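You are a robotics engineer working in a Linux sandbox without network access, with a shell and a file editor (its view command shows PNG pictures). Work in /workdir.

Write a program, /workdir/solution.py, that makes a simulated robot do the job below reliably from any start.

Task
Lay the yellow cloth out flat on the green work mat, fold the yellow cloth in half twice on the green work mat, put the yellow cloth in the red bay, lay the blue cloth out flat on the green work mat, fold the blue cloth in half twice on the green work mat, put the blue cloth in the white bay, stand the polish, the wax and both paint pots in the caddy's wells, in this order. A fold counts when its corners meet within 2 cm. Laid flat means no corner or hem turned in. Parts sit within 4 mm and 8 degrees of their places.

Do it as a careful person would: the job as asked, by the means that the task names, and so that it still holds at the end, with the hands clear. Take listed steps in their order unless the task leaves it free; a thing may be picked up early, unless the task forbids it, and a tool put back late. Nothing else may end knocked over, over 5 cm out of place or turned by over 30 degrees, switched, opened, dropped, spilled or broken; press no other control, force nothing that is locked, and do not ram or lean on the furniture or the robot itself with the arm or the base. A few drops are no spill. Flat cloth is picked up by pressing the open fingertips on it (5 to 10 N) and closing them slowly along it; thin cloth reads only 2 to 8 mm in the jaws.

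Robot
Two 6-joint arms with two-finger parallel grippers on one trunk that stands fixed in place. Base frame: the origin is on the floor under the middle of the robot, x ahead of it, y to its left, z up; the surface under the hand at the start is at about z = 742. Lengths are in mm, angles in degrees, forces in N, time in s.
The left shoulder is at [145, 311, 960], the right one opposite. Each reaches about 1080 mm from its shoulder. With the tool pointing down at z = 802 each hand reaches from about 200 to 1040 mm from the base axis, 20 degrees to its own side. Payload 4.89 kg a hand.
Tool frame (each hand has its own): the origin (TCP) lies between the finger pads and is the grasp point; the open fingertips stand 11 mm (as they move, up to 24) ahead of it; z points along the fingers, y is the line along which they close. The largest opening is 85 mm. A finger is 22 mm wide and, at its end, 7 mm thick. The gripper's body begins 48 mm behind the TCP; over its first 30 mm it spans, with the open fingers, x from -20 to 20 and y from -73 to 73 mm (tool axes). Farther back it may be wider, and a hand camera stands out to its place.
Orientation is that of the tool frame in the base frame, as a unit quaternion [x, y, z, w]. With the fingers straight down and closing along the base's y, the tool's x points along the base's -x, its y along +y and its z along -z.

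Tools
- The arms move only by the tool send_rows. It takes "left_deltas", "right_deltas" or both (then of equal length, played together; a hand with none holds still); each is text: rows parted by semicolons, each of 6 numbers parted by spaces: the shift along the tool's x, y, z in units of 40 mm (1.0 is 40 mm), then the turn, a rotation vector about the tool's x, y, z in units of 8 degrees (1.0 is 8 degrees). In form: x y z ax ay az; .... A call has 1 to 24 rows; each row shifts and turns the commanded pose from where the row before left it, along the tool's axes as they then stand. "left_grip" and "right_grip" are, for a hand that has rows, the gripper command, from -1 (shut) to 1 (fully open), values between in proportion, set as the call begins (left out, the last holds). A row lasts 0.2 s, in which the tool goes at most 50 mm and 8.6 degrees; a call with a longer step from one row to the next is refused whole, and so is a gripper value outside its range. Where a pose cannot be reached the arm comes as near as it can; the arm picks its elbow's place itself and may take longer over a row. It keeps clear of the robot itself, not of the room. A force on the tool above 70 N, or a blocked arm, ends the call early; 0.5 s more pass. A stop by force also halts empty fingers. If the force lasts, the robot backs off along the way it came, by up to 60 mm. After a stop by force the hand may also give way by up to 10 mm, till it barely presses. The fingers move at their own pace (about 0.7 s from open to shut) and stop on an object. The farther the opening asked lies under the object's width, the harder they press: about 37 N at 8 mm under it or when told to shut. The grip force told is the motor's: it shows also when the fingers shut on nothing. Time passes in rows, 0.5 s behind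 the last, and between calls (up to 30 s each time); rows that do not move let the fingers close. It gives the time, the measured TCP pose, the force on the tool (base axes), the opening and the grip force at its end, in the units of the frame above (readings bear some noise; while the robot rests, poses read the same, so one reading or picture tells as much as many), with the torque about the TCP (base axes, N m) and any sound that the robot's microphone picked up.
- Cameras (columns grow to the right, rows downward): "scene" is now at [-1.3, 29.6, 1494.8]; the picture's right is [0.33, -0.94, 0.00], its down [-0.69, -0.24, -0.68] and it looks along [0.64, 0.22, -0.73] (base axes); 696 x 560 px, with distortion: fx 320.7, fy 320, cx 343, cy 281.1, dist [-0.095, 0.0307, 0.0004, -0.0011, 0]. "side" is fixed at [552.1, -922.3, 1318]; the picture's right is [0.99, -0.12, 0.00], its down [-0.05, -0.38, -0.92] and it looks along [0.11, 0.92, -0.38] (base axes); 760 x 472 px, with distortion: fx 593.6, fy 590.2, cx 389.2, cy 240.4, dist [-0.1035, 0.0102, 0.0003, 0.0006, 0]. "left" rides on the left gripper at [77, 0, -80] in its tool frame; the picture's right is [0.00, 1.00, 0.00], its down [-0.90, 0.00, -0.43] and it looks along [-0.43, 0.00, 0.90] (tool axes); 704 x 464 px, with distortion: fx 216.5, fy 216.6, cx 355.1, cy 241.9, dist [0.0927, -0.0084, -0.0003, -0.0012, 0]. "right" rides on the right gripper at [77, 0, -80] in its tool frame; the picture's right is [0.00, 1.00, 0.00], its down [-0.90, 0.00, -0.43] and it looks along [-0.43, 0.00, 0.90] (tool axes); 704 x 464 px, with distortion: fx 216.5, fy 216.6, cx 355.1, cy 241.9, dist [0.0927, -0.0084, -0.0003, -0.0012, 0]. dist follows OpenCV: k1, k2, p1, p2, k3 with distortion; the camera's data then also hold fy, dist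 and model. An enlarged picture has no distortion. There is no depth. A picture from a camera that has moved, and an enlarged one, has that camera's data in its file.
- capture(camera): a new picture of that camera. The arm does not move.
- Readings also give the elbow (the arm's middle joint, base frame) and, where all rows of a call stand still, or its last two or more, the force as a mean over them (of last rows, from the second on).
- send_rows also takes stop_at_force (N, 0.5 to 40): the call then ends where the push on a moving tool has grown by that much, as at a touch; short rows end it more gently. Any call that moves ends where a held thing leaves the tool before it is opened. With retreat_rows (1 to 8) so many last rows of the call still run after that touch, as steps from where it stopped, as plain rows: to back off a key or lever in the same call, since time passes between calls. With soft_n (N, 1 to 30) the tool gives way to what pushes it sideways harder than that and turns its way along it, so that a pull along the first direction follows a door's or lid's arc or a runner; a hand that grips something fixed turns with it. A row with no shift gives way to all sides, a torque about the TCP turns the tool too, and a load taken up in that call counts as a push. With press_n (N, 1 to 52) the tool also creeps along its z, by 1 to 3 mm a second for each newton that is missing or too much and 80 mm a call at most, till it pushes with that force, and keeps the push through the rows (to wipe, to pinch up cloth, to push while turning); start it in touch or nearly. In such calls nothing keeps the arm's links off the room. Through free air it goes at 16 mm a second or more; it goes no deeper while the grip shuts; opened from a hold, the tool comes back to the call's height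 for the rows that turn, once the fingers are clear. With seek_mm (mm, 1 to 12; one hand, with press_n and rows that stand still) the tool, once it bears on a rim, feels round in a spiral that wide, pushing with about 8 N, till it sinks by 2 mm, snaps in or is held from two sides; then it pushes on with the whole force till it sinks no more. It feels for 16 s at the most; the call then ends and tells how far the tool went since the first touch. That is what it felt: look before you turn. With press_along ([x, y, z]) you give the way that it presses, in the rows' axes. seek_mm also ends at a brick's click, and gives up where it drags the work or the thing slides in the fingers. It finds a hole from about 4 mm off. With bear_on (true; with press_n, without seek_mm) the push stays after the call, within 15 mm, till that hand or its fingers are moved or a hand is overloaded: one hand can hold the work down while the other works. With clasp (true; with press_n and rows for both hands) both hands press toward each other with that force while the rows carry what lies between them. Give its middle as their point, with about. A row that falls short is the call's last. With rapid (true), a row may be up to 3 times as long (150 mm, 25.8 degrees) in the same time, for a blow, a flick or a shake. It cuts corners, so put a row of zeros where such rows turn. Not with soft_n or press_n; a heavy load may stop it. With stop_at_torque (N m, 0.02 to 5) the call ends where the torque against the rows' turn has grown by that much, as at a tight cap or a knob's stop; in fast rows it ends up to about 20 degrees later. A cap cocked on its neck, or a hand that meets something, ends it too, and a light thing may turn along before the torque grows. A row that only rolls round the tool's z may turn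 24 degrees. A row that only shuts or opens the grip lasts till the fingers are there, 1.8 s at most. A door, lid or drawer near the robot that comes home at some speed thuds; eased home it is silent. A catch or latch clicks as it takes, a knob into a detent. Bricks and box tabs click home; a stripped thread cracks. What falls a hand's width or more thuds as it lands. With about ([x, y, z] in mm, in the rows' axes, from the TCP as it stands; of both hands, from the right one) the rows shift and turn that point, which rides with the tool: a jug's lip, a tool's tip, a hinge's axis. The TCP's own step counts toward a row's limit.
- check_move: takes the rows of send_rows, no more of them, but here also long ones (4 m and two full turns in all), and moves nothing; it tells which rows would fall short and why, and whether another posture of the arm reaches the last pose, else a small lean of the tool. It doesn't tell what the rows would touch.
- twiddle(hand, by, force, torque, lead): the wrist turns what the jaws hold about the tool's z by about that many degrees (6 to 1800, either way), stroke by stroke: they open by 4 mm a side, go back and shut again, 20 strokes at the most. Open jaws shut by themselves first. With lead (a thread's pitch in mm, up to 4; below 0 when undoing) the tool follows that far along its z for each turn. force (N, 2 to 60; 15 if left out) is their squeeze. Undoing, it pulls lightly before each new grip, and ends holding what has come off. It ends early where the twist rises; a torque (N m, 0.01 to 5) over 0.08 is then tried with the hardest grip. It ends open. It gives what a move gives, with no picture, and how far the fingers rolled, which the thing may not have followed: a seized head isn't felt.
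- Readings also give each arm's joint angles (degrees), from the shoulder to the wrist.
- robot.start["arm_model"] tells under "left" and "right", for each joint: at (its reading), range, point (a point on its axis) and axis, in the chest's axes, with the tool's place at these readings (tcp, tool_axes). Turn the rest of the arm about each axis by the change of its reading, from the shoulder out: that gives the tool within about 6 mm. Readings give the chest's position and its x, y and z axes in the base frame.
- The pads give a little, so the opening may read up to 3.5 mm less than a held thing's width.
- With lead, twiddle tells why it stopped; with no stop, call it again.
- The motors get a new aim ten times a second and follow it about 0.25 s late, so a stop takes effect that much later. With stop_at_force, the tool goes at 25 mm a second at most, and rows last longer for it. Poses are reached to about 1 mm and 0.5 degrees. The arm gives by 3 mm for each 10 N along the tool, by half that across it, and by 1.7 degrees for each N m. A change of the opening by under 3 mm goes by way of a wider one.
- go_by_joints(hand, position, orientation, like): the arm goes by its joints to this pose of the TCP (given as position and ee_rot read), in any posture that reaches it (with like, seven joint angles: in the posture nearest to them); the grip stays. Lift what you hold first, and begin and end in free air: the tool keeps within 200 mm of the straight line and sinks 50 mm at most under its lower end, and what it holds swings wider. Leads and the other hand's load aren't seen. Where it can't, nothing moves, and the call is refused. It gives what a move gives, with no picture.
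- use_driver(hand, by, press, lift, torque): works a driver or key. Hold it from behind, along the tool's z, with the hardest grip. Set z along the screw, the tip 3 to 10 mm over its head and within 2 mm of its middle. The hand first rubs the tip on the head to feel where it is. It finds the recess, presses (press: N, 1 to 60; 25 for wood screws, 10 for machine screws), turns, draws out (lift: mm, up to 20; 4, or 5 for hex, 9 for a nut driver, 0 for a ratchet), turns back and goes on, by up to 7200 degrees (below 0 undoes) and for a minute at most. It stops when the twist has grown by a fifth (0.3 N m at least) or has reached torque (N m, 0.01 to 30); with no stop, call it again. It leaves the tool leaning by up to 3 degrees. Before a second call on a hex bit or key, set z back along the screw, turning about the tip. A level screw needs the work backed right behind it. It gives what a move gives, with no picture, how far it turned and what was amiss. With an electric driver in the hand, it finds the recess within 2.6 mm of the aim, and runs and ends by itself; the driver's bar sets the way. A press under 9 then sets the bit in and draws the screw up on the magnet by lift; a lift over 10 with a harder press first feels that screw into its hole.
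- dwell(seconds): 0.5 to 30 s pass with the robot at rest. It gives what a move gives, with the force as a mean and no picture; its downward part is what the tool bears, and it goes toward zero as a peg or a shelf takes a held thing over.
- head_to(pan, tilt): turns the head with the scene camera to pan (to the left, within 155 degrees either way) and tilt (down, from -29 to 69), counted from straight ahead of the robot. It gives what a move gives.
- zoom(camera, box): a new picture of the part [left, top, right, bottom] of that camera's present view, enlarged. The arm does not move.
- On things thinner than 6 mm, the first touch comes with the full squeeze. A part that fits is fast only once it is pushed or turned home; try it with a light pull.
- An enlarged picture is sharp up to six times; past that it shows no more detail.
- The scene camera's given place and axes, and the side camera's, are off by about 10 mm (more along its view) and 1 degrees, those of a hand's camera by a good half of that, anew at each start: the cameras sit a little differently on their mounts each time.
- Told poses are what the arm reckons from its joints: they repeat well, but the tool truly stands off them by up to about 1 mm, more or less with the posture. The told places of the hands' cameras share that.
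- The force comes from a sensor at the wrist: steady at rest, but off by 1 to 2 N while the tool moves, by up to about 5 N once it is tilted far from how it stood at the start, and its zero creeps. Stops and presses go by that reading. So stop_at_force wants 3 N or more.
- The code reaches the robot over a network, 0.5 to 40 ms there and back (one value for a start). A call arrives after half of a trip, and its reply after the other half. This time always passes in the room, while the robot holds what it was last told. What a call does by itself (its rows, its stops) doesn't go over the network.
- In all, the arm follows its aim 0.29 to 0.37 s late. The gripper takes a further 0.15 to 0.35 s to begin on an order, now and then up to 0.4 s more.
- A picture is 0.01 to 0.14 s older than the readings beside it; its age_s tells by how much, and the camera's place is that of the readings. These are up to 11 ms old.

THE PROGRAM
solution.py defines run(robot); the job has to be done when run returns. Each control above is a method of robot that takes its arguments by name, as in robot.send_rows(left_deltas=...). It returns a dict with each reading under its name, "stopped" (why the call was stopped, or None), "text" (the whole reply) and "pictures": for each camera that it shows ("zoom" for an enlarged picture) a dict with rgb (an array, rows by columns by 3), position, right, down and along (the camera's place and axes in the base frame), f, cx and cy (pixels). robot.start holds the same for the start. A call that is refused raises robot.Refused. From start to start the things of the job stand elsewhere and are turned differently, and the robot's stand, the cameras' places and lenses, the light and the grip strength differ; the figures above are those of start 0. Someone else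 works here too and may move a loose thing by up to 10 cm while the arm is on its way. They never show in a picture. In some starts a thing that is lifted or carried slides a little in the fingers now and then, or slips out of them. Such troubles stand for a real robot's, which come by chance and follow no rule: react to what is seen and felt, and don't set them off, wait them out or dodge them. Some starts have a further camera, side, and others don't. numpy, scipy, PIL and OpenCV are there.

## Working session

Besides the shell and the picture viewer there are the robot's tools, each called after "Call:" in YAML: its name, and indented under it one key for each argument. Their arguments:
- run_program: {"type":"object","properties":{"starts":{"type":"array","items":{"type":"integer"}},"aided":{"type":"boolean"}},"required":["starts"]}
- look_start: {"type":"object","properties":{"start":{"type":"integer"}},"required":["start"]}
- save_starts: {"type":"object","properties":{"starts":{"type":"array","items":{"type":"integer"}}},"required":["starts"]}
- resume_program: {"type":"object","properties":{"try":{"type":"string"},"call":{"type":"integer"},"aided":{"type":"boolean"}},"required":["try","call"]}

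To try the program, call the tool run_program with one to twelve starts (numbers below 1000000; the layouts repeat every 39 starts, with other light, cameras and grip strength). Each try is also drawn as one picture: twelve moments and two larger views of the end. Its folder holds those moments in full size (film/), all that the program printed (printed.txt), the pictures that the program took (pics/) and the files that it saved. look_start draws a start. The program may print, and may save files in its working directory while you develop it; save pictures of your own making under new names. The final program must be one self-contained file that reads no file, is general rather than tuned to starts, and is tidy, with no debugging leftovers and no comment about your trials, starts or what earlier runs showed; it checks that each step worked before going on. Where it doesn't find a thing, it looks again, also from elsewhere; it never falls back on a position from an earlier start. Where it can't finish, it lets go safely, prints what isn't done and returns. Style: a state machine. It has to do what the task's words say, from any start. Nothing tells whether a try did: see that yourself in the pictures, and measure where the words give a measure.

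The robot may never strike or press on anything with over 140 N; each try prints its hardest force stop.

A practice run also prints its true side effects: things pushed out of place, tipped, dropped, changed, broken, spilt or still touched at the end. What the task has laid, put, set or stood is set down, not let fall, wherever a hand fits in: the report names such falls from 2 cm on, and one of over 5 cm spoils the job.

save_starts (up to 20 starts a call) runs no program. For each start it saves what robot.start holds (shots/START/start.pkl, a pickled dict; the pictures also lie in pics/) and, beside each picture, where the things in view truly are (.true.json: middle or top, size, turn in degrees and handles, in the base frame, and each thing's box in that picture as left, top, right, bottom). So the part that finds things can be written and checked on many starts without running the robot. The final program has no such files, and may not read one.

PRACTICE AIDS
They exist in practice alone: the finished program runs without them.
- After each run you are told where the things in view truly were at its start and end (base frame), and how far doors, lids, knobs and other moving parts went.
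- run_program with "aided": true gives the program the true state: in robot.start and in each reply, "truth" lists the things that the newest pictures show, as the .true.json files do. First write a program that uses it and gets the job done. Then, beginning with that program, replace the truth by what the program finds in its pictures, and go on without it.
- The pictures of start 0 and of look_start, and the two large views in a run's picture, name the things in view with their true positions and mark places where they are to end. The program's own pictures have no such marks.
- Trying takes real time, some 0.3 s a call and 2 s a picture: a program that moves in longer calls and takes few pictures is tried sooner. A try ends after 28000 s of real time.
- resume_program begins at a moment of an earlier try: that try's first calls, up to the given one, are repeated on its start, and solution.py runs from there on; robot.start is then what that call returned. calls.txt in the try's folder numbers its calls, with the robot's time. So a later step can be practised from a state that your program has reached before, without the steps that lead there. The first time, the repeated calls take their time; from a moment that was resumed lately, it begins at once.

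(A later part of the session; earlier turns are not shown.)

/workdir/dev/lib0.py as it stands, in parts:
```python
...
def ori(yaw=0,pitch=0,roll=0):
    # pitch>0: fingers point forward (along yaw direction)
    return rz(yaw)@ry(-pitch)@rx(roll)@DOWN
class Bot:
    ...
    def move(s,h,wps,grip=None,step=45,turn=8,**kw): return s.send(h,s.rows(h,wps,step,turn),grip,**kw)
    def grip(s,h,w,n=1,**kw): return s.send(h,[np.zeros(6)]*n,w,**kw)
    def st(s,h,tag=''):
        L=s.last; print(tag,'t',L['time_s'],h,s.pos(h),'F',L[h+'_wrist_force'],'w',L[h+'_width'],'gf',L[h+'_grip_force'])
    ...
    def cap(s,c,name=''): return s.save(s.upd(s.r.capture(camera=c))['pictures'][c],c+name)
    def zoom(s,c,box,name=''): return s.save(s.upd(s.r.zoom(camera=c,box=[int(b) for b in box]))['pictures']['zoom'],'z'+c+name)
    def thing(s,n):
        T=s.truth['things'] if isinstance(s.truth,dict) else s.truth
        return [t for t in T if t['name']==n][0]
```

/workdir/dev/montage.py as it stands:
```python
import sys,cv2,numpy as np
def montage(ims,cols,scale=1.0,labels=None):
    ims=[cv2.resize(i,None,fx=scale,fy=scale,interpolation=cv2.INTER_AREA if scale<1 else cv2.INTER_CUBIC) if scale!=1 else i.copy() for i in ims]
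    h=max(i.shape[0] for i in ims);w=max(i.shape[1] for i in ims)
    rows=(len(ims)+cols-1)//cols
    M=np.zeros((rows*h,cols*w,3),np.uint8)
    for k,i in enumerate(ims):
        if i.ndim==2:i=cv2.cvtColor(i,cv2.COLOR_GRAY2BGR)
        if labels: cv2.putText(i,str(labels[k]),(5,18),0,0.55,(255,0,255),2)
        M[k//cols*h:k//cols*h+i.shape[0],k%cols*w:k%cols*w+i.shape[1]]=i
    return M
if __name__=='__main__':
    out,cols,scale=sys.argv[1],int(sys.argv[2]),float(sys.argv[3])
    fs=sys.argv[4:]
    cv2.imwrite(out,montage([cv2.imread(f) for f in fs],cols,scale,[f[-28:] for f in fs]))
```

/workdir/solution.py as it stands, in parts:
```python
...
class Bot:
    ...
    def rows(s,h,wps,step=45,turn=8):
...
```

View /tmp/m.png

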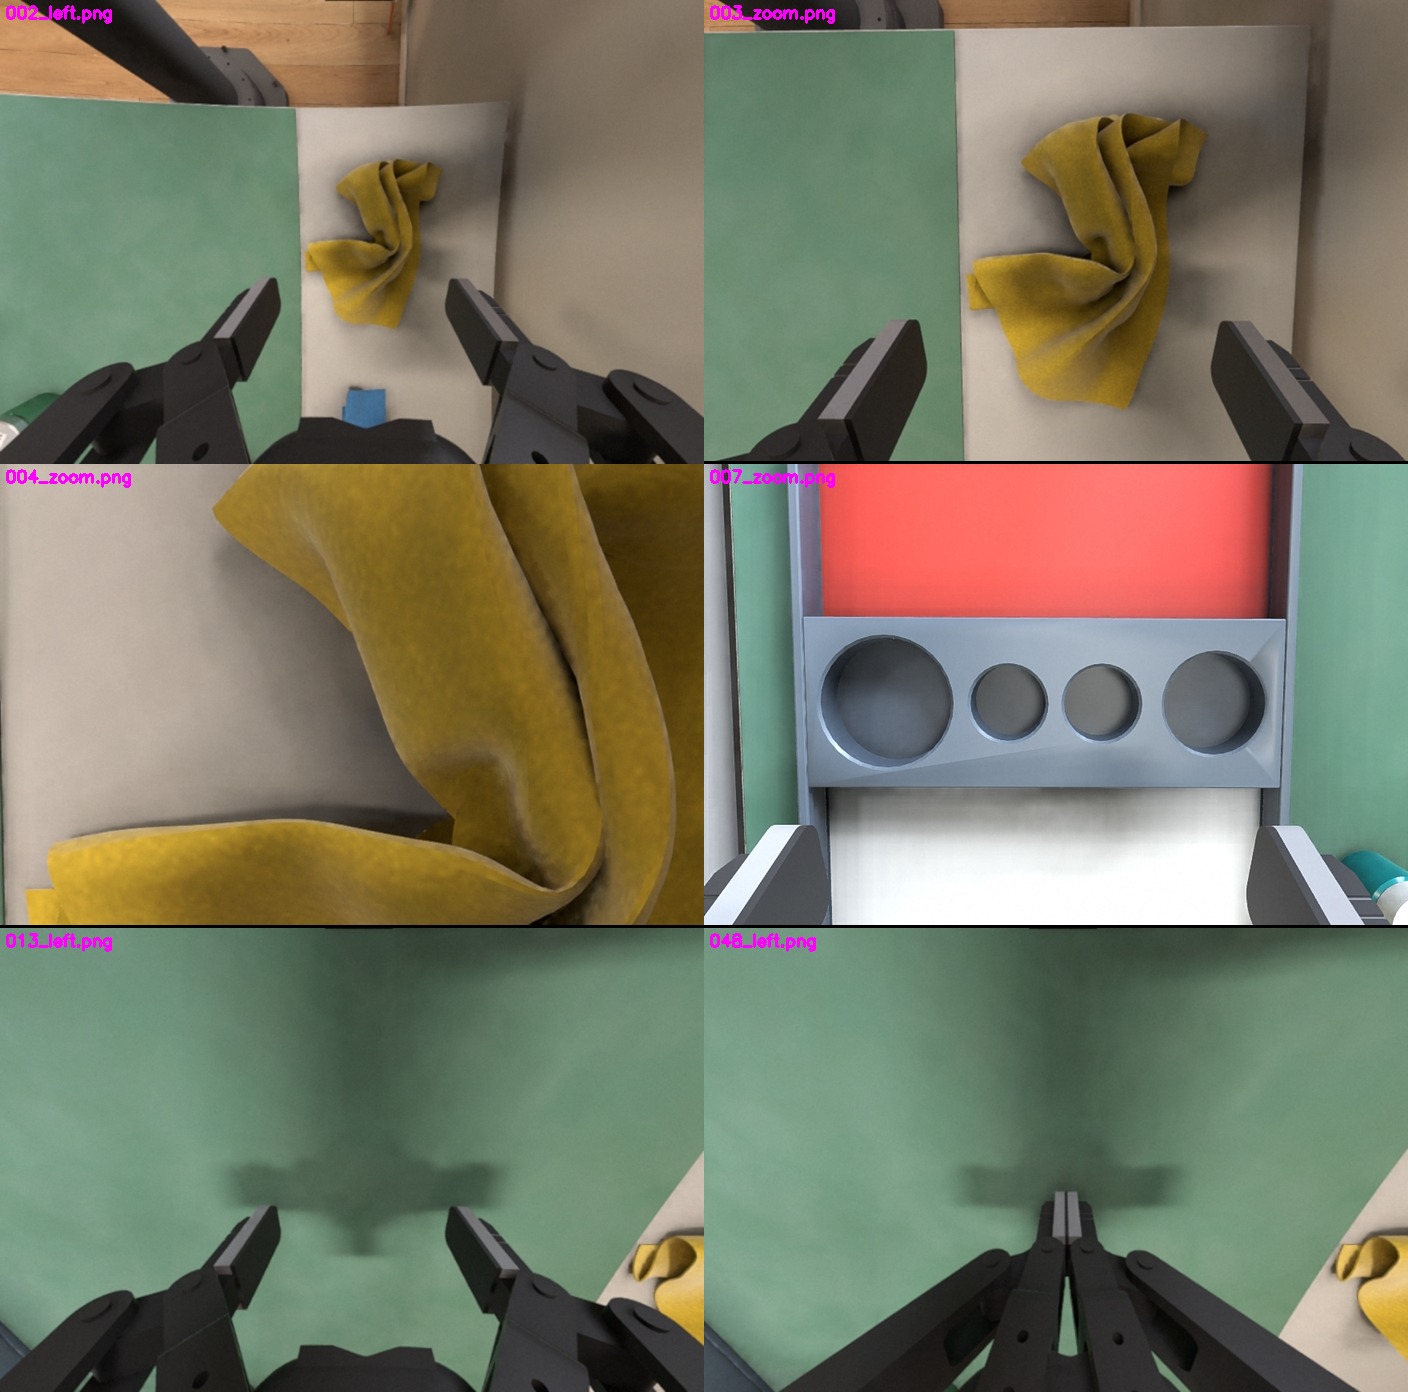

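```bash
cd /workdir; cat >> dev/lib0.py <<'E'
def tip(w): return np.interp(w,[0,12,25,40,60,85],[24.1,24.3,23.9,22.6,19.2,11])
Z=742
def pinch(b,h,xy,yaw,w=36,z=Z):
    b.move(h,[([xy[0],xy[1],z+85],ori(yaw))],grip=w)
    b.move(h,[([xy[0],xy[1],z+tip(w)+10],ori(yaw))],step=20)
    b.move(h,[([xy[0],xy[1],z+tip(w)-4],ori(yaw))],step=3,stop_at_force=5); b.st(h,'touch')
    b.grip(h,None,3,press_n=7); b.st(h,'press')
    b.grip(h,0,4,press_n=7); b.st(h,'shut')
def cl(b,n='yellow cloth'):
    t=b.thing(n); print('   ',t['own_corners'],t['lies_open'],t['top_z']); return np.array(t['own_corners'])
def top(b,c,name='',H=330,half=260):
    R=ori(0,-20); p=np.array([c[0]+20,c[1],Z+H])-R@np.array([77,0,-80])
    b.move('left',[(p,R)],grip=85)
    r=216*half/H
    return b.zoom('left',[355-r*1.5,205-r,355+r*1.5,205+r],name)
E
cat > dev/e2.py <<'E'
def run(robot):
    b=Bot(robot); m=np.array(b.thing('green work mat')['top'])
    b.move('right',[([450,-150,1000],ori(90,50))])
    C=cl(b); c=C[3]; cen=np.array(b.thing('yellow cloth')['centre'])
    d=np.array([-0.85,-0.5]); g=c[:2]+d*18
    t=time.time()
    pinch(b,'left',g,np.degrees(np.arctan2(d[1],d[0]))+180)
    print('real',time.time()-t); t=time.time()
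    b.cap('left')
    b.move('left',[([g[0],g[1],830],None)],step=20); b.st('left'); b.cap('left'); cl(b)
    b.move('left',[([480,500,1200],ori(0))],step=30); b.st('left')
    print('real',time.time()-t); t=time.time()
    b.move('left',[([480,300,1200],ori(0))],step=30); b.st('left')
    b.cap('right'); cl(b); b.zoom('side',[200,0,600,300]); cl(b)
    b.move('left',[(None,ori(90))]); b.cap('right'); cl(b)
    b.move('left',[([560,250,1130],ori(0))],step=30)
    b.move('left',[([420,250,950],ori(0)),([330,200,790],ori(0))],step=20); b.cap('right'); cl(b)
    b.grip('left',40); b.st('left')
    print('real',time.time()-t); t=time.time()
    top(b,[480,250]); cl(b)
E
cat dev/lib0.py dev/e2.py > solution.py
```

```text
(no output)
```

Call:
run_program:
  starts: [6]
  aided: true

```text
start 6: the program ran to its end; ended at 35 s after 21 calls; force stops 0; side effects: none; picture: runs/004_start6/film.png
truly, at the start (base frame, mm): yellow cloth middle [445.0, 548.0, 756.0], its own corners [[378.0, 620.0, 741.0], [410.0, 542.0, 741.0], [470.0, 459.0, 741.0], [565.0, 569.0, 742.0]], 29% lying open; green work mat top [540.0, 145.0, 742.0], turned -90.0 degrees; red bay top [439.0, -47.0, 746.0], turned -90.0 degrees; blue cloth middle [748.0, 534.0, 754.0], its own corners [[639.0, 558.0, 741.0], [714.0, 497.0, 753.0], [859.0, 456.0, 741.0], [760.0, 634.0, 741.0]], 35% lying open; white bay top [667.0, -47.0, 746.0], turned -90.0 degrees; polish bottle middle [725.0, 375.0, 786.0], turned -119.0 degrees; wax tin middle [653.0, 173.0, 760.0], turned -26.0 degrees; paint pot middle [712.0, 249.0, 762.0], turned 156.0 degrees; paint pot middle [625.0, 79.0, 762.0], turned 110.0 degrees; polishing caddy middle [553.0, -47.0, 752.0], turned -90.0 degrees
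truly, at the end (base frame, mm): yellow cloth middle [434.0, 274.0, 756.0], its own corners [[463.0, 216.0, 743.0], [521.0, 279.0, 743.0], [478.0, 206.0, 746.0], [344.0, 185.0, 747.0]], 33% lying open; green work mat top [540.0, 145.0, 742.0], turned -90.0 degrees; red bay top [439.0, -47.0, 746.0], turned -90.0 degrees; blue cloth middle [748.0, 534.0, 754.0], its own corners [[639.0, 558.0, 741.0], [714.0, 497.0, 753.0], [859.0, 456.0, 741.0], [760.0, 634.0, 741.0]], 35% lying open; white bay top [667.0, -47.0, 746.0], turned -90.0 degrees; polish bottle middle [725.0, 375.0, 786.0], turned -119.0 degrees; wax tin middle [653.0, 173.0, 760.0], turned -26.0 degrees; paint pot middle [712.0, 249.0, 762.0], turned 156.0 degrees; paint pot middle [625.0, 79.0, 762.0], turned 110.0 degrees; instruction sheet middle [435.0, -300.0, 750.0], its own corners [[323.0, -237.0, 750.0], [338.0, -385.0, 750.0], [547.0, -363.0, 750.0], [532.0, -215.0, 750.0]], 100% lying open; polishing caddy middle [553.0, -47.0, 752.0], turned -90.0 degrees; parts scale tare button middle [629.0, -455.0, 769.0], slid to -0.0 (shut 0.0, open 2.0); parts scale middle [715.0, -400.0, 759.0], turned -90.0 degrees
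truly, parts that move: parts scale tare button slides from 0 (shut) to 2 (open) mm: -0 at the start, -0 to -0 on the way, -0 at the end
    [[378.0, 620.0, 741.0], [410.0, 542.0, 741.0], [470.0, 459.0, 741.0], [565.0, 569.0, 742.0]] 0.29 790.0
  stopped: stopped in row 5 (left hand): the force on the tool changed by as much as was asked; the commanded pose now lies on the row's line, as far along as the tool got
touch t 8.9 left [550.3 559.9 764.3] F [0.0, 0.3, 1.7] w 36.9 gf 0.1
press t 10.2 left [550.4 560.  764.1] F [-0.9, -0.9, 7.7] w 36.9 gf 0.8
shut t 12.9 left [550.1 560.2 765.6] F [0.3, -0.3, 6.9] w 1.6 gf 21.6
real 13.092993021011353
 t 14.5 left [549.5 560.1 826.8] F [-0.1, 0.1, -0.3] w 1.6 gf 22.0
    [[375.0, 619.0, 741.0], [410.0, 542.0, 741.0], [480.0, 456.0, 741.0], [565.0, 569.0, 812.0]] 0.28 812.0
 t 18.0 left [ 479.8  500.7 1200.3] F [0.0, 0.2, -0.4] w 1.6 gf 21.8
real 12.814989566802979
 t 20.1 left [ 479.8  299.7 1200.2] F [0.0, 0.1, -0.2] w 1.6 gf 21.6
    [[487.0, 207.0, 954.0], [489.0, 321.0, 849.0], [489.0, 195.0, 974.0], [499.0, 300.0, 1186.0]] 0.16 1186.0
    [[488.0, 207.0, 954.0], [487.0, 318.0, 849.0], [490.0, 195.0, 973.0], [499.0, 300.0, 1185.0]] 0.17 1185.0
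    [[533.0, 363.0, 945.0], [447.0, 283.0, 850.0], [540.0, 371.0, 966.0], [480.0, 320.0, 1185.0]] 0.18 1185.0
    [[463.0, 216.0, 743.0], [521.0, 279.0, 742.0], [478.0, 206.0, 746.0], [350.0, 199.0, 775.0]] 0.33 804.0
 t 33.2 left [329.5 199.4 789.3] F [0.2, 0.2, -0.1] w 40.4 gf 0.0
real 36.82516169548035
    [[463.0, 216.0, 743.0], [521.0, 279.0, 743.0], [478.0, 206.0, 746.0], [344.0, 185.0, 747.0]] 0.33 803.0
```

```bash
cd /workdir; cat > dev/last.sh <<'E'
#!/bin/bash
# usage: last.sh cols scale [from] [to]
d=$(ls -d /workdir/runs/* | tail -1); cd $d/pics
python3 /workdir/dev/montage.py /tmp/m.png $1 $2 $(ls *.png | grep -v '^000_' | sed -n "${3:-1},${4:-99}p"); echo $d
E
chmod +x dev/last.sh; dev/last.sh 3 0.9
```

```text
/workdir/runs/004_start6
```

View /tmp/m.png

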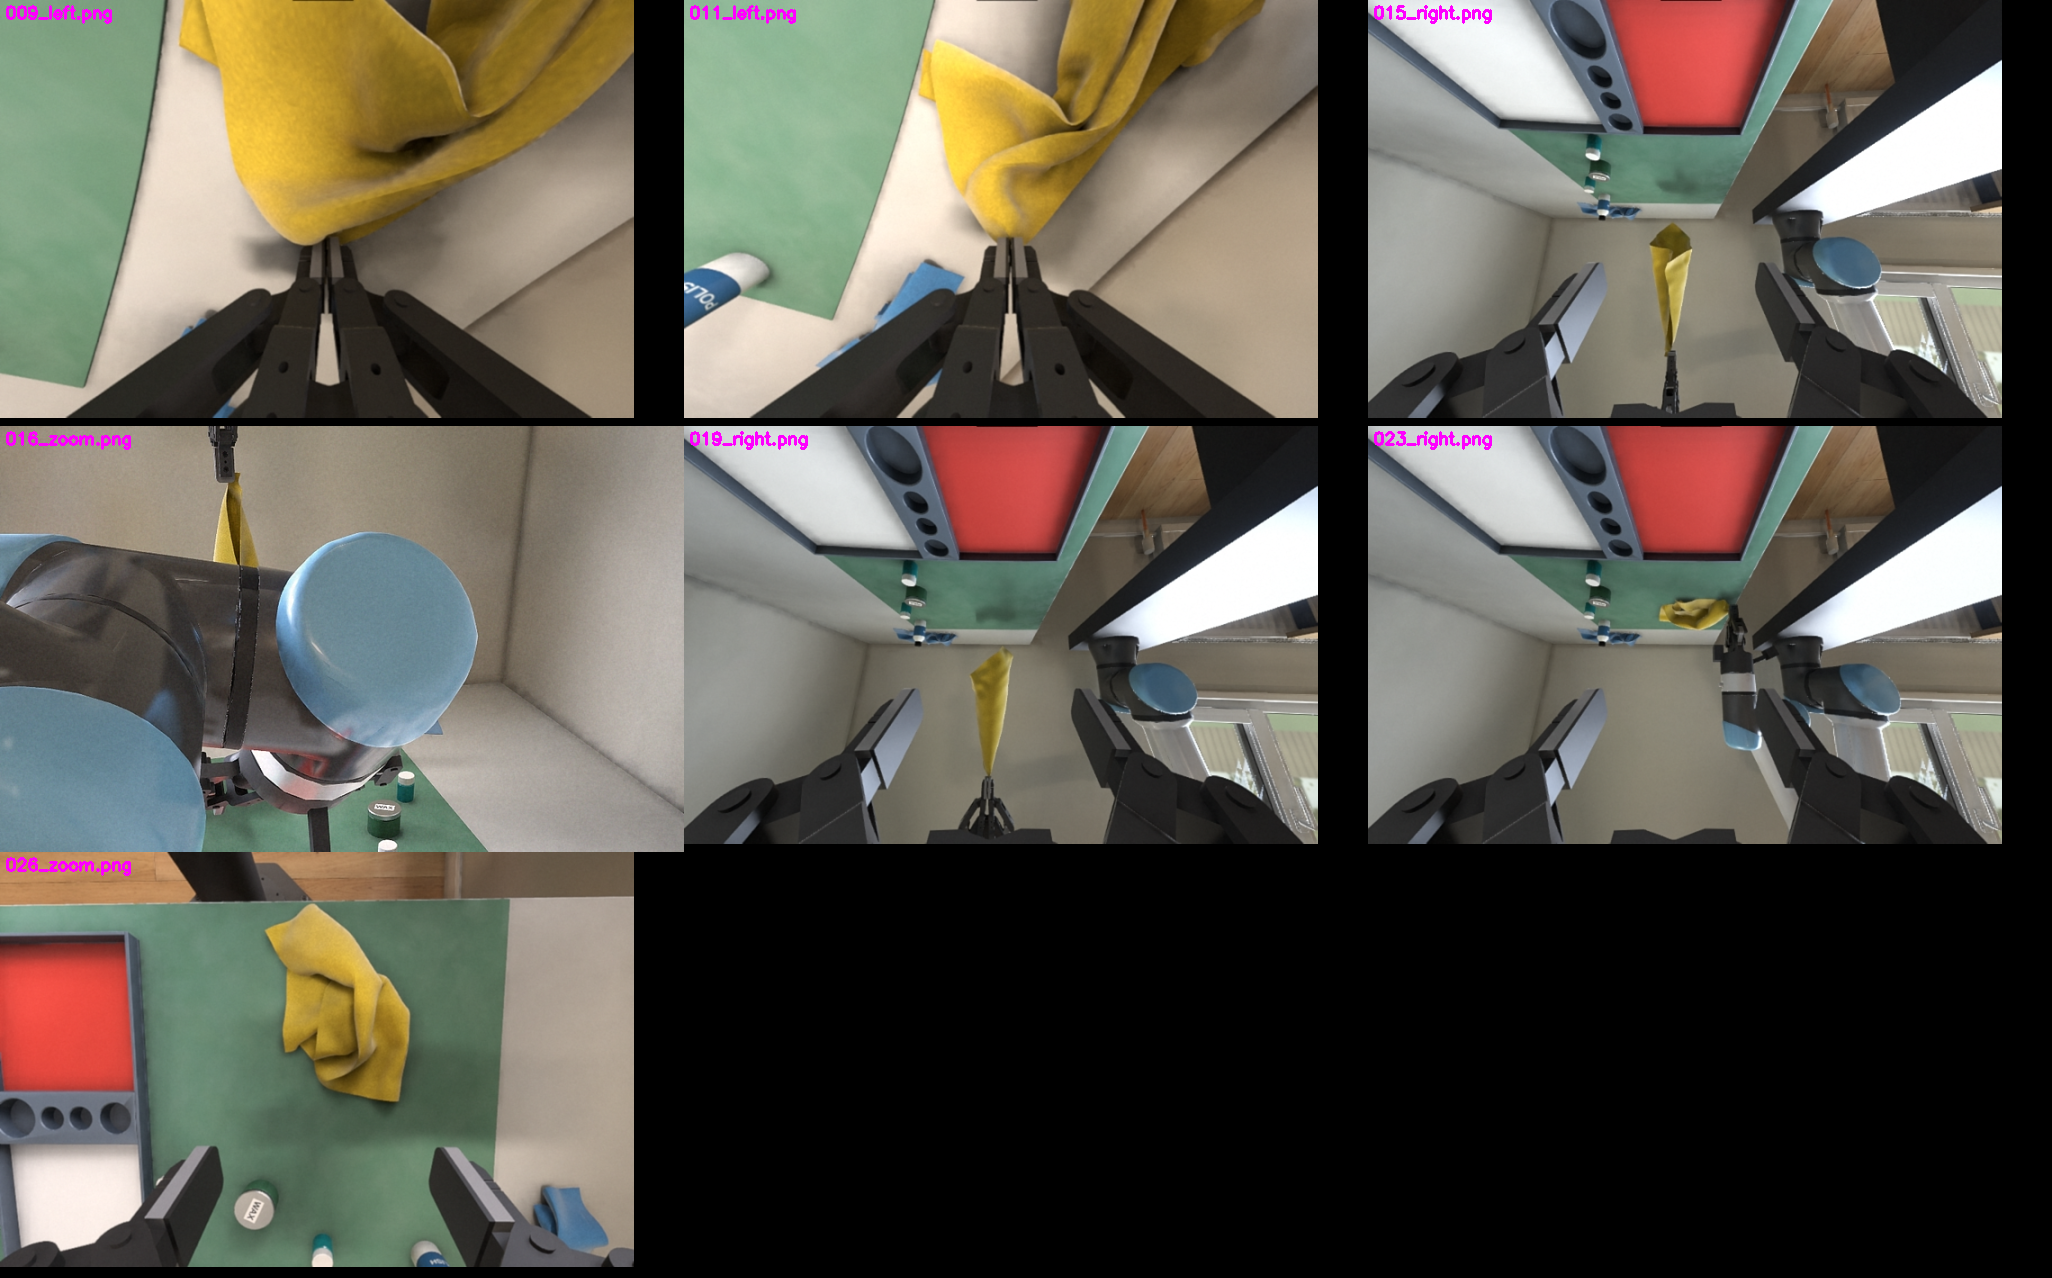

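```bash
cd /workdir; which gcc g++ cc clang; cat > dev/kin.py <<'E'
import pickle,numpy as np
from scipy.spatial.transform import Rotation as Rot
np.set_printoptions(suppress=True,precision=2,linewidth=200)
for s in (0,9,31):
  d=pickle.load(open(f'shots/{s}/start.pkl','rb'))
  for h in('left','right'):
    m=d['arm_model'][h]; idx=[0,1,3,4,5,6]
    P=np.array(m['point'])[idx];A=np.array(m['axis'])[idx];q0=np.array(m['at'])[idx]
    R=np.eye(3);t=np.zeros(3);o=[]
    for i in range(6):
        p=R@P[i]+t;a=R@A[i];o.append(np.r_[p,a])
        Q=Rot.from_rotvec(a/np.linalg.norm(a)*np.radians(-q0[i])).as_matrix()
        R=Q@R;t=Q@(t-p)+p
    print(s,h);print(np.array(o));print(R@m['tcp']+t);print(R@np.array(m['tool_axes']).T)
  break
E
python3 dev/kin.py
```

```text
0 left
[[ 60.   420.     0.     0.     0.    -1.  ]
 [ 60.06 281.99   0.    -0.     1.     0.  ]
 [ 60.06 413.02 424.98  -0.     1.    -0.  ]
 [ 60.07 412.98 816.99   0.    -1.    -0.  ]
 [ 60.05 285.94 816.99   1.     0.    -0.  ]
 [160.04 185.93 816.87  -0.     1.     0.  ]]
[160.12  43.92 816.94]
[[-1.  0.  0.]
 [-0.  0. -1.]
 [-0. -1. -0.]]
0 right
[[  60.   -420.      0.      0.      0.      1.  ]
 [  59.96 -282.03    0.     -0.      1.      0.  ]
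 [  60.03 -412.96  425.04   -0.      1.     -0.  ]
 [  60.11 -412.97  817.02    0.     -1.      0.  ]
 [  60.13 -285.96  817.02   -1.     -0.      0.  ]
 [ 160.17 -185.98  816.96    0.      1.      0.  ]]
[160.13 -43.98 816.96]
[[-1.  0.  0.]
 [ 0. -0.  1.]
 [ 0.  1.  0.]]which: no gcc in (/usr/local/sbin:/usr/local/bin:/usr/sbin:/usr/bin:/sbin:/bin)
which: no g++ in (/usr/local/sbin:/usr/local/bin:/usr/sbin:/usr/bin:/sbin:/bin)
which: no cc in (/usr/local/sbin:/usr/local/bin:/usr/sbin:/usr/bin:/sbin:/bin)
which: no clang in (/usr/local/sbin:/usr/local/bin:/usr/sbin:/usr/bin:/sbin:/bin)
```

```bash
cd /workdir; cat > dev/lib1.py <<'E'
import time, os, json, pickle
import numpy as np, cv2
from scipy.spatial.transform import Rotation as Rot
np.set_printoptions(suppress=True,precision=1,linewidth=200)
DOWN=np.diag([-1.,1.,-1.])
def rz(d): return Rot.from_euler('z',d,degrees=True).as_matrix()
def ry(d): return Rot.from_euler('y',d,degrees=True).as_matrix()
def rx(d): return Rot.from_euler('x',d,degrees=True).as_matrix()
def ori(yaw=0,pitch=0,roll=0): return rz(yaw)@ry(-pitch)@rx(roll)@DOWN
def ang(v): return np.degrees(np.arctan2(v[1],v[0]))
def unit(v): v=np.array(v,float); return v/np.linalg.norm(v)
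def wrap(a,p=360): return (a+p/2)%p-p/2
def tip(w): return np.interp(w,[0,12,25,40,60,85],[24.1,24.3,23.9,22.6,19.2,11])
Z=742
HANDS=('left','right')
class Bot:
    def __init__(s,robot):
        s.r=robot; s.last=dict(robot.start); s.n=0; s.truth={}; s.calls=0
        s.upd(robot.start); s.calls=0
        if 'left_position' not in s.last: s.upd(robot.dwell(seconds=0.5))
        s.cmd={h:(s.pos(h),s.rot(h)) for h in HANDS}
    def upd(s,rep):
        s.last.update(rep); s.calls+=1
        for t in rep.get('truth') or []: s.truth[t['name']]=t
        return rep
    def pos(s,h): return np.array(s.last[h+'_position'],float)
    def rot(s,h): return Rot.from_quat(s.last[h+'_ee_rot']).as_matrix()
    def go(s,wps,grip=None,step=45,turn=8,**kw):
        """wps: list of dict hand->(p,R), optional 'step','n'"""
        hs=[h for h in HANDS if any(h in w for w in wps)]
        cur={h:s.cmd[h] for h in hs}; rows={h:[] for h in hs}; poses={h:[] for h in hs}
        for w in wps:
            seg={};n=w.get('n',1)
            for h in hs:
                p,R=cur[h]; q,Q=w.get(h,(None,None)); q=p if q is None else np.array(q,float); Q=R if Q is None else Q
                rv=Rot.from_matrix(R.T@Q).as_rotvec(); seg[h]=(q-p,rv)
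                n=max(n,int(np.ceil(np.linalg.norm(q-p)/w.get('step',step))),int(np.ceil(np.degrees(np.linalg.norm(rv))/turn)))
            for h in hs:
                p,R=cur[h]; d,rv=seg[h]
                for i in range(n):
                    rows[h].append(np.r_[R.T@d/n/40,np.degrees(rv)/n/8]); R=R@Rot.from_rotvec(rv/n).as_matrix(); p=p+d/n; poses[h].append((p,R))
                cur[h]=(p,R)
        N=len(rows[hs[0]])
        for i in range(0,N,24):
            a={}
            for h in hs:
                a[h+'_deltas']='; '.join(' '.join(f'{v:.4f}' for v in r) for r in rows[h][i:i+24])
                if grip is not None: a[h+'_grip']=float(np.clip(grip/42.5-1,-1,1))
            rep=s.upd(s.r.send_rows(**a,**kw))
            for h in hs:
                s.cmd[h]=poses[h][min(N,i+24)-1]
                if rep['stopped'] or 'press_n' in kw:
                    s.cmd[h]=(s.pos(h)-np.array([0,0,0.3*s.last[h+'_wrist_force'][2]]),s.rot(h) if 'press_n' not in kw else s.cmd[h][1])
                elif np.linalg.norm(s.pos(h)-s.cmd[h][0])>6: print('  short',h,s.pos(h),s.cmd[h][0],rep['text'][-300:])
            if rep['stopped']:
                if 'as was asked' not in rep['stopped']: print('  stopped:',rep['stopped'])
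                break
        return rep
    def move(s,h,wps,**kw): return s.go([{h:w[:2],**({'step':w[2]} if len(w)>2 else {})} for w in wps],**kw)
    def grip(s,hs,w,n=1,**kw): return s.go([{**{h:(None,None) for h in ([hs] if isinstance(hs,str) else hs)},'n':n}],grip=w,**kw)
    def st(s,h,tag=''):
        L=s.last; print(tag,'call',s.calls,'t',L['time_s'],h,s.pos(h),'F',L[h+'_wrist_force'],'w',L[h+'_width'],'gf',L[h+'_grip_force'])
    def save(s,pic,name):
        s.n+=1
        pic=dict(pic); pic['truth']=dict(s.truth); pic['call']=s.calls
        pic['poses']={h:(s.pos(h),s.rot(h),s.last[h+'_width']) for h in HANDS}
        pickle.dump(pic,open(f'p{s.n:03d}_{name}.pkl','wb'))
        return pic
    def cap(s,c,name=''): return s.save(s.upd(s.r.capture(camera=c))['pictures'][c],c+name)
    def zoom(s,c,box,name=''): return s.save(s.upd(s.r.zoom(camera=c,box=[int(b) for b in box]))['pictures']['zoom'],'z'+c+name)
    def thing(s,n): return s.truth[n]
def pinch(b,h,xy,yaw,w=36,z=Z,f=7):
    b.move(h,[([xy[0],xy[1],z+100],ori(yaw)),([xy[0],xy[1],z+tip(w)+6],None,25)],grip=w)
    b.grip(h,None,4,press_n=f)
    b.grip(h,0,3,press_n=f); b.st(h,'shut')
def cl(b,n='yellow cloth',tag=''):
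    t=b.thing(n); print('   ',tag,'call',b.calls,np.array(t['own_corners']).astype(int).tolist(),t['lies_open'],t['top_z']); return np.array(t['own_corners'])
def top(b,c,name='',H=380,half=190,h='left'):
    R=ori(0,0); p=np.array([c[0]-25,c[1],Z+H])-R@np.array([77,0,-80])
    b.move(h,[(p,R)],grip=85)
    r=216*half/H*1.15
    return b.zoom(h,[355-r*1.5,150-r,355+r*1.5,150+r],name)
E
cat > dev/e3.py <<'E'
def draglay(b,m,yaw,N):
    x=m[0]-100; y0=m[1]+340; L=345
    p=b.cmd['left'][0]
    b.move('left',[([p[0],p[1],Z+250],None),([x,y0+10,Z+400],ori(yaw))],step=40)
    b.zoom('right',[235,200,475,440]); cl(b,N,'hang')
    W=[]
    for a in np.linspace(0,90,7)[1:]:
        W.append(([x,y0-L*np.sin(np.radians(a))-40*a/90,Z+32+(L-25)*np.cos(np.radians(a))],None))
    b.move('left',W,step=35)
    b.grip('left',30)
    b.move('left',[(b.cmd['left'][0]+[0,-15,60],None)])
    top(b,[x,y0-220]); return cl(b,N,'laid')
def run(robot):
    b=Bot(robot); m=np.array(b.thing('green work mat')['top']); N='yellow cloth'
    b.move('right',[([m[0]-100,m[1]-280,1000],ori(90,50))])
    C=cl(b); t=time.time()
    for it,(off,yaw) in enumerate([(90,0),(90,90),(0,0),(0,-90)]):
        cen=np.array(b.thing(N)['centre'])
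        k=int(np.argmax(np.linalg.norm(C[:,:2]-cen[:2],axis=1))) if it==0 else (k+2)%4
        d=unit(cen[:2]-C[k,:2]); g=C[k,:2]+d*16
        yw=wrap(ang(d)+off,180)
        print('corner',k,'off',off,'yaw',yw,'diag dir',ang(d),'-> after',wrap(ang(d)-yw+yaw))
        pinch(b,'left',g,yw)
        b.zoom('left',[280,200,430,300])
        C=draglay(b,m,yaw,N)
    print('real',time.time()-t)
E
cat dev/lib1.py dev/e3.py > solution.py
```

```text
(no output)
```

Call:
run_program:
  starts: [6,34,38]
  aided: true

```text
start 6: the program ran to its end; ended at 97 s after 45 calls; force stops 0; side effects: none; picture: runs/005_start6/film.png
truly, at the start (base frame, mm): yellow cloth middle [445.0, 548.0, 756.0], its own corners [[378.0, 620.0, 741.0], [410.0, 542.0, 741.0], [470.0, 459.0, 741.0], [565.0, 569.0, 742.0]], 29% lying open; green work mat top [540.0, 145.0, 742.0], turned -90.0 degrees; red bay top [439.0, -47.0, 746.0], turned -90.0 degrees; blue cloth middle [748.0, 534.0, 754.0], its own corners [[639.0, 558.0, 741.0], [714.0, 497.0, 753.0], [859.0, 456.0, 741.0], [760.0, 634.0, 741.0]], 35% lying open; white bay top [667.0, -47.0, 746.0], turned -90.0 degrees; polish bottle middle [725.0, 375.0, 786.0], turned -119.0 degrees; wax tin middle [653.0, 173.0, 760.0], turned -26.0 degrees; paint pot middle [712.0, 249.0, 762.0], turned 156.0 degrees; paint pot middle [625.0, 79.0, 762.0], turned 110.0 degrees; polishing caddy middle [553.0, -47.0, 752.0], turned -90.0 degrees
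truly, at the end (base frame, mm): yellow cloth middle [464.0, 128.0, 756.0], its own corners [[466.0, 177.0, 743.0], [445.0, 107.0, 770.0], [501.0, 178.0, 756.0], [521.0, 149.0, 750.0]], 21% lying open; green work mat top [540.0, 145.0, 742.0], turned -90.0 degrees; red bay top [439.0, -47.0, 746.0], turned -90.0 degrees; blue cloth middle [748.0, 534.0, 754.0], its own corners [[639.0, 558.0, 741.0], [714.0, 497.0, 753.0], [859.0, 456.0, 741.0], [760.0, 634.0, 741.0]], 35% lying open; white bay top [667.0, -47.0, 746.0], turned -90.0 degrees; polish bottle middle [725.0, 375.0, 786.0], turned -119.0 degrees; wax tin middle [653.0, 173.0, 760.0], turned -26.0 degrees; paint pot middle [712.0, 249.0, 762.0], turned 156.0 degrees; paint pot middle [625.0, 79.0, 762.0], turned 110.0 degrees; polishing caddy middle [553.0, -47.0, 752.0], turned -90.0 degrees; instruction sheet middle [435.0, -300.0, 750.0], its own corners [[323.0, -237.0, 750.0], [338.0, -385.0, 750.0], [547.0, -363.0, 750.0], [532.0, -215.0, 750.0]], 100% lying open; parts scale tare button middle [629.0, -455.0, 769.0], slid to -0.0 (shut 0.0, open 2.0)
truly, parts that move: parts scale tare button slides from 0 (shut) to 2 (open) mm: -0 at the start, -0 to -0 on the way, -0 at the end
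.0, 131.0, 116.8, 40.1, -98.7]
right_elbow: [4.1, -408.0, 1381.1]
left joints allow a turn about the tool's z of: [290.0, -60.0]
chest position: [-0.1, 0.0, 960.1]
chest axes: [[1.0, 0.0, 0.0], [0.0, 1.0, 0.0], [0.0, 0.0, 1.0]]
head pan, tilt: [23.9, 53.7]
  short left [438.7 100.4 782.1] [440. 100. 774.] orce: 0.0
right_joint angles: [-5.3, -7.7, 0.0, 131.0, 116.8, 40.1, -98.6]
right_elbow: [4.1, -408.0, 1381.1]
left joints allow a turn about the tool's z of: [290.0, -60.0]
chest position: [-0.1, 0.0, 960.1]
chest axes: [[1.0, 0.0, 0.0], [0.0, 1.0, 0.0], [0.0, 0.0, 1.0]]
head pan, tilt: [23.9, 53.7]
  short left [438.3  86.  842. ] [440.  85. 834.] .2
right_joint angles: [-5.3, -7.7, 0.0, 131.0, 116.8, 40.1, -98.7]
right_elbow: [4.1, -408.0, 1381.1]
left joints allow a turn about the tool's z of: [290.0, -60.0]
chest position: [-0.2, 0.0, 960.1]
chest axes: [[1.0, 0.0, 0.0001], [0.0, 1.0, 0.0], [-0.0001, 0.0, 1.0]]
head pan, tilt: [23.9, 53.7]
  short left [ 490.7  265.6 1049.5] [ 492.  265. 1042.] rce: 0.1
right_joint angles: [-5.3, -7.7, 0.0, 131.0, 116.8, 40.1, -98.6]
right_elbow: [4.1, -408.0, 1381.1]
left joints allow a turn about the tool's z of: [170.0, -170.0]
chest position: [-0.1, 0.0, 960.1]
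chest axes: [[1.0, 0.0, 0.0], [0.0, 1.0, 0.0], [0.0, 0.0, 1.0]]
head pan, tilt: [23.9, 53.7]
    laid call 23 [[419, 148, 743], [424, 107, 755], [450, 260, 749], [468, 331, 758]] 0.43 787.0
corner 3 off 0 yaw 84.66784111834045 diag dir -95.33215888165957 -> after -180.0
  short left [465.9 315.7 778.2] [466.5 315.1 770.9] .0
right_joint angles: [-5.3, -7.7, 0.0, 131.0, 116.8, 40.1, -98.6]
right_elbow: [4.1, -408.0, 1381.1]
left joints allow a turn about the tool's z of: [250.0, -90.0]
chest position: [-0.0, 0.0, 960.1]
chest axes: [[1.0, 0.0, -0.0001], [0.0, 1.0, 0.0], [0.0001, 0.0, 1.0]]
head pan, tilt: [23.9, 53.7]
shut call 26 t 57.8 left [464.7 315.3 768. ] F [-0.3, 0.5, 1.6] w 2.4 gf 7.1
    hang call 29 [[432, 520, 909], [382, 506, 822], [458, 495, 900], [456, 495, 1115]] 0.17 1125.0
    laid call 34 [[425, 185, 743], [389, 305, 748], [464, 187, 743], [457, 95, 752]] 0.38 788.0
corner 1 off 0 yaw -86.93351449887412 diag dir -86.93351449887412 -> after -90.0
shut call 37 t 83.3 left [388.9 289.  768.2] F [-0.2, -0.3, 1.3] w 3.2 gf 7.2
    hang call 40 [[453, 469, 888], [440, 502, 1115], [413, 530, 1020], [509, 462, 900]] 0.14 1128.0
    laid call 45 [[466, 177, 743], [445, 107, 770], [501, 178, 756], [521, 149, 750]] 0.21 792.0
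real 229.36811995506287

start 34: the program ran to its end; ended at 85 s after 45 calls; force stops 0; side effects: none; picture: runs/005_start34/film.png
truly, at the start (base frame, mm): yellow cloth middle [484.0, 664.0, 756.0], its own corners [[437.0, 738.0, 741.0], [455.0, 658.0, 741.0], [510.0, 559.0, 741.0], [597.0, 712.0, 742.0]], 31% lying open; green work mat top [540.0, 245.0, 742.0], turned -90.0 degrees; red bay top [439.0, 53.0, 746.0], turned -90.0 degrees; blue cloth middle [699.0, 638.0, 756.0], its own corners [[609.0, 655.0, 742.0], [682.0, 623.0, 742.0], [800.0, 570.0, 741.0], [694.0, 732.0, 742.0]], 31% lying open; white bay top [667.0, 53.0, 746.0], turned -90.0 degrees; polish bottle middle [676.0, 461.0, 786.0], turned 15.0 degrees; wax tin middle [679.0, 396.0, 760.0], turned 159.0 degrees; paint pot middle [646.0, 303.0, 762.0], turned -171.0 degrees; paint pot middle [620.0, 352.0, 762.0], turned -100.0 degrees; polishing caddy middle [553.0, 53.0, 752.0], turned -90.0 degrees; instruction sheet middle [435.0, -200.0, 750.0], its own corners [[323.0, -137.0, 750.0], [338.0, -285.0, 750.0], [547.0, -263.0, 750.0], [532.0, -116.0, 750.0]], 100% lying open
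truly, at the end (base frame, mm): yellow cloth middle [445.0, 340.0, 750.0], its own corners [[449.0, 321.0, 743.0], [427.0, 176.0, 752.0], [457.0, 287.0, 743.0], [485.0, 511.0, 746.0]], 56% lying open; green work mat top [540.0, 245.0, 742.0], turned -90.0 degrees; red bay top [439.0, 53.0, 746.0], turned -90.0 degrees; blue cloth middle [699.0, 638.0, 756.0], its own corners [[607.0, 654.0, 742.0], [682.0, 623.0, 742.0], [800.0, 570.0, 741.0], [694.0, 732.0, 742.0]], 31% lying open; white bay top [667.0, 53.0, 746.0], turned -90.0 degrees; polish bottle middle [676.0, 461.0, 786.0], turned 15.0 degrees; wax tin middle [679.0, 396.0, 760.0], turned 159.0 degrees; paint pot middle [646.0, 303.0, 762.0], turned -171.0 degrees; paint pot middle [620.0, 352.0, 762.0], turned -100.0 degrees; polishing caddy middle [553.0, 53.0, 752.0], turned -90.0 degrees; instruction sheet middle [435.0, -200.0, 750.0], its own corners [[323.0, -137.0, 750.0], [338.0, -285.0, 750.0], [547.0, -263.0, 750.0], [532.0, -116.0, 750.0]], 100% lying open; parts scale tare button middle [629.0, -355.0, 769.0], slid to -0.0 (shut 0.0, open 2.0)
truly, parts that move: parts scale tare button slides from 0 (shut) to 2 (open) mm: -0 at the start, -0 to -0 on the way, -0 at the end
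     call 1 [[437, 738, 741], [455, 658, 741], [510, 559, 741], [597, 712, 742]] 0.31 791.0
corner 3 off 90 yaw -66.98524558121005 diag dir -156.98524558121005 -> after -90.0
shut call 4 t 9.8 left [581.9 706.2 765.2] F [-1.3, -1.3, 7.1] w 1.9 gf 31.7
    hang call 7 [[365, 628, 912], [458, 540, 808], [513, 600, 908], [439, 594, 1121]] 0.16 1132.0
    laid call 12 [[372, 316, 755], [475, 413, 743], [493, 361, 753], [442, 208, 753]] 0.35 771.0
corner 1 off 90 yaw -8.13010235415598 diag dir -98.13010235415598 -> after 0.0
shut call 15 t 28.4 left [472.7 396.2 767.6] F [-0.3, 0.7, 6.1] w 1.9 gf 31.6
    hang call 18 [[422, 560, 905], [440, 594, 1119], [496, 676, 911], [422, 612, 806]] 0.17 1132.0
    laid call 23 [[462, 238, 743], [453, 198, 755], [478, 338, 758], [432, 455, 755]] 0.49 774.0
corner 3 off 0 yaw 85.94065363520076 diag dir -94.05934636479925 -> after -180.0
shut call 26 t 51.2 left [431.5 439.4 767.7] F [-1.1, -0.4, 3.4] w 1.3 gf 31.7
    hang call 29 [[436, 510, 893], [480, 643, 784], [430, 556, 878], [443, 595, 1124]] 0.17 1124.0
    laid call 34 [[489, 329, 743], [440, 526, 756], [452, 327, 743], [433, 193, 747]] 0.54 772.0
corner 1 off 0 yaw -88.58557678859785 diag dir -88.58557678859785 -> after -90.0
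shut call 37 t 72.3 left [439.4 509.9 767.5] F [-0.5, 0.2, 8.1] w 1.3 gf 19.5
    hang call 40 [[433, 579, 898], [439, 599, 1129], [423, 553, 881], [455, 654, 777]] 0.16 1129.0
    laid call 45 [[449, 321, 743], [427, 176, 752], [457, 287, 743], [485, 511, 746]] 0.56 775.0
real 182.1956512928009

start 38: the program ran to its end; ended at 86 s after 46 calls; force stops 0; side effects: none; picture: runs/005_start38/film.png
truly, at the start (base frame, mm): yellow cloth middle [463.0, 583.0, 757.0], its own corners [[374.0, 619.0, 749.0], [429.0, 568.0, 741.0], [510.0, 502.0, 741.0], [567.0, 645.0, 743.0]], 29% lying open; green work mat top [540.0, 145.0, 742.0], turned -90.0 degrees; red bay top [439.0, -47.0, 746.0], turned -90.0 degrees; blue cloth middle [658.0, 568.0, 753.0], its own corners [[561.0, 586.0, 741.0], [629.0, 536.0, 741.0], [771.0, 506.0, 741.0], [661.0, 667.0, 741.0]], 33% lying open; white bay top [667.0, -47.0, 746.0], turned -90.0 degrees; polish bottle middle [715.0, 213.0, 786.0], turned -172.0 degrees; wax tin middle [629.0, 356.0, 760.0], turned 41.0 degrees; paint pot middle [755.0, 331.0, 762.0], turned 33.0 degrees; paint pot middle [728.0, 401.0, 762.0], turned 134.0 degrees; polishing caddy middle [553.0, -47.0, 752.0], turned -90.0 degrees; instruction sheet middle [435.0, -300.0, 750.0], its own corners [[323.0, -237.0, 750.0], [338.0, -385.0, 750.0], [547.0, -363.0, 750.0], [532.0, -216.0, 750.0]], 100% lying open
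truly, at the end (base frame, mm): yellow cloth middle [438.0, 211.0, 760.0], its own corners [[468.0, 188.0, 743.0], [455.0, 98.0, 751.0], [502.0, 166.0, 744.0], [431.0, 344.0, 765.0]], 37% lying open; green work mat top [540.0, 145.0, 742.0], turned -90.0 degrees; red bay top [439.0, -47.0, 746.0], turned -90.0 degrees; blue cloth middle [658.0, 567.0, 753.0], its own corners [[554.0, 582.0, 741.0], [629.0, 536.0, 741.0], [771.0, 506.0, 741.0], [660.0, 667.0, 741.0]], 33% lying open; white bay top [667.0, -47.0, 746.0], turned -90.0 degrees; polish bottle middle [715.0, 213.0, 786.0], turned -172.0 degrees; wax tin middle [629.0, 356.0, 760.0], turned 41.0 degrees; paint pot middle [755.0, 331.0, 762.0], turned 33.0 degrees; paint pot middle [728.0, 401.0, 762.0], turned 134.0 degrees; polishing caddy middle [553.0, -47.0, 752.0], turned -90.0 degrees; instruction sheet middle [435.0, -300.0, 750.0], its own corners [[323.0, -237.0, 750.0], [338.0, -385.0, 750.0], [547.0, -363.0, 750.0], [532.0, -216.0, 750.0]], 100% lying open; parts scale tare button middle [629.0, -455.0, 769.0], slid to -0.0 (shut 0.0, open 2.0)
truly, parts that move: parts scale tare button slides from 0 (shut) to 2 (open) mm: -0 at the start, -0 to -0 on the way, -0 at the end
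     call 1 [[374, 619, 749], [429, 568, 741], [510, 502, 741], [567, 645, 743]] 0.29 793.0
corner 3 off 90 yaw -59.19855402386318 diag dir -149.19855402386318 -> after -90.0
  stopped: stopped in row 6 (left hand): the arm was blocked; the commanded pose is now the measured one
shut call 4 t 8.6 left [484.6 602.9 926.5] F [-0.2, -0.2, -0.2] w 0.0 gf 18.8
    hang call 7 [[374, 619, 749], [429, 568, 741], [510, 502, 741], [567, 645, 743]] 0.29 793.0
    laid call 12 [[374, 619, 749], [429, 568, 741], [510, 502, 741], [567, 645, 743]] 0.29 793.0
corner 1 off 90 yaw -66.19405648154228 diag dir 23.805943518457717 -> after -180.0
shut call 15 t 27.5 left [444.8 575.2 768.6] F [0.8, 0.8, 8.4] w 3.1 gf 22.7
    hang call 19 [[467, 482, 973], [461, 518, 1037], [406, 526, 993], [430, 452, 931]] 0.14 1131.0
    laid call 24 [[453, 154, 743], [502, 140, 743], [415, 184, 743], [426, 137, 745]] 0.2 784.0
corner 3 off 0 yaw 84.55966796899449 diag dir -95.44033203100551 -> after -180.0
shut call 27 t 51.9 left [421.6 120.6 769.6] F [0.4, 1.0, 8.1] w 3.1 gf 22.6
    hang call 30 [[382, 468, 927], [430, 509, 1034], [512, 493, 1094], [424, 512, 954]] 0.13 1148.0
    laid call 35 [[394, 130, 743], [453, 64, 752], [516, 124, 743], [414, 166, 749]] 0.25 802.0
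corner 1 off 0 yaw -52.386043151267245 diag dir 127.61395684873274 -> after 90.0
shut call 38 t 71.3 left [442.3  76.7 767.3] F [-1.2, 1.1, 7.5] w 6.8 gf 19.4
    hang call 41 [[477, 511, 905], [443, 498, 1136], [491, 479, 919], [415, 577, 833]] 0.16 1136.0
    laid call 46 [[468, 188, 743], [455, 98, 751], [502, 166, 744], [431, 344, 765]] 0.37 807.0
real 200.13342452049255
```

```bash
cd /workdir; ls runs; dev/last.sh 3 0.7
```

```text
003_start6
004_start6
005_start34
005_start38
005_start6
/workdir/runs/005_start6
```

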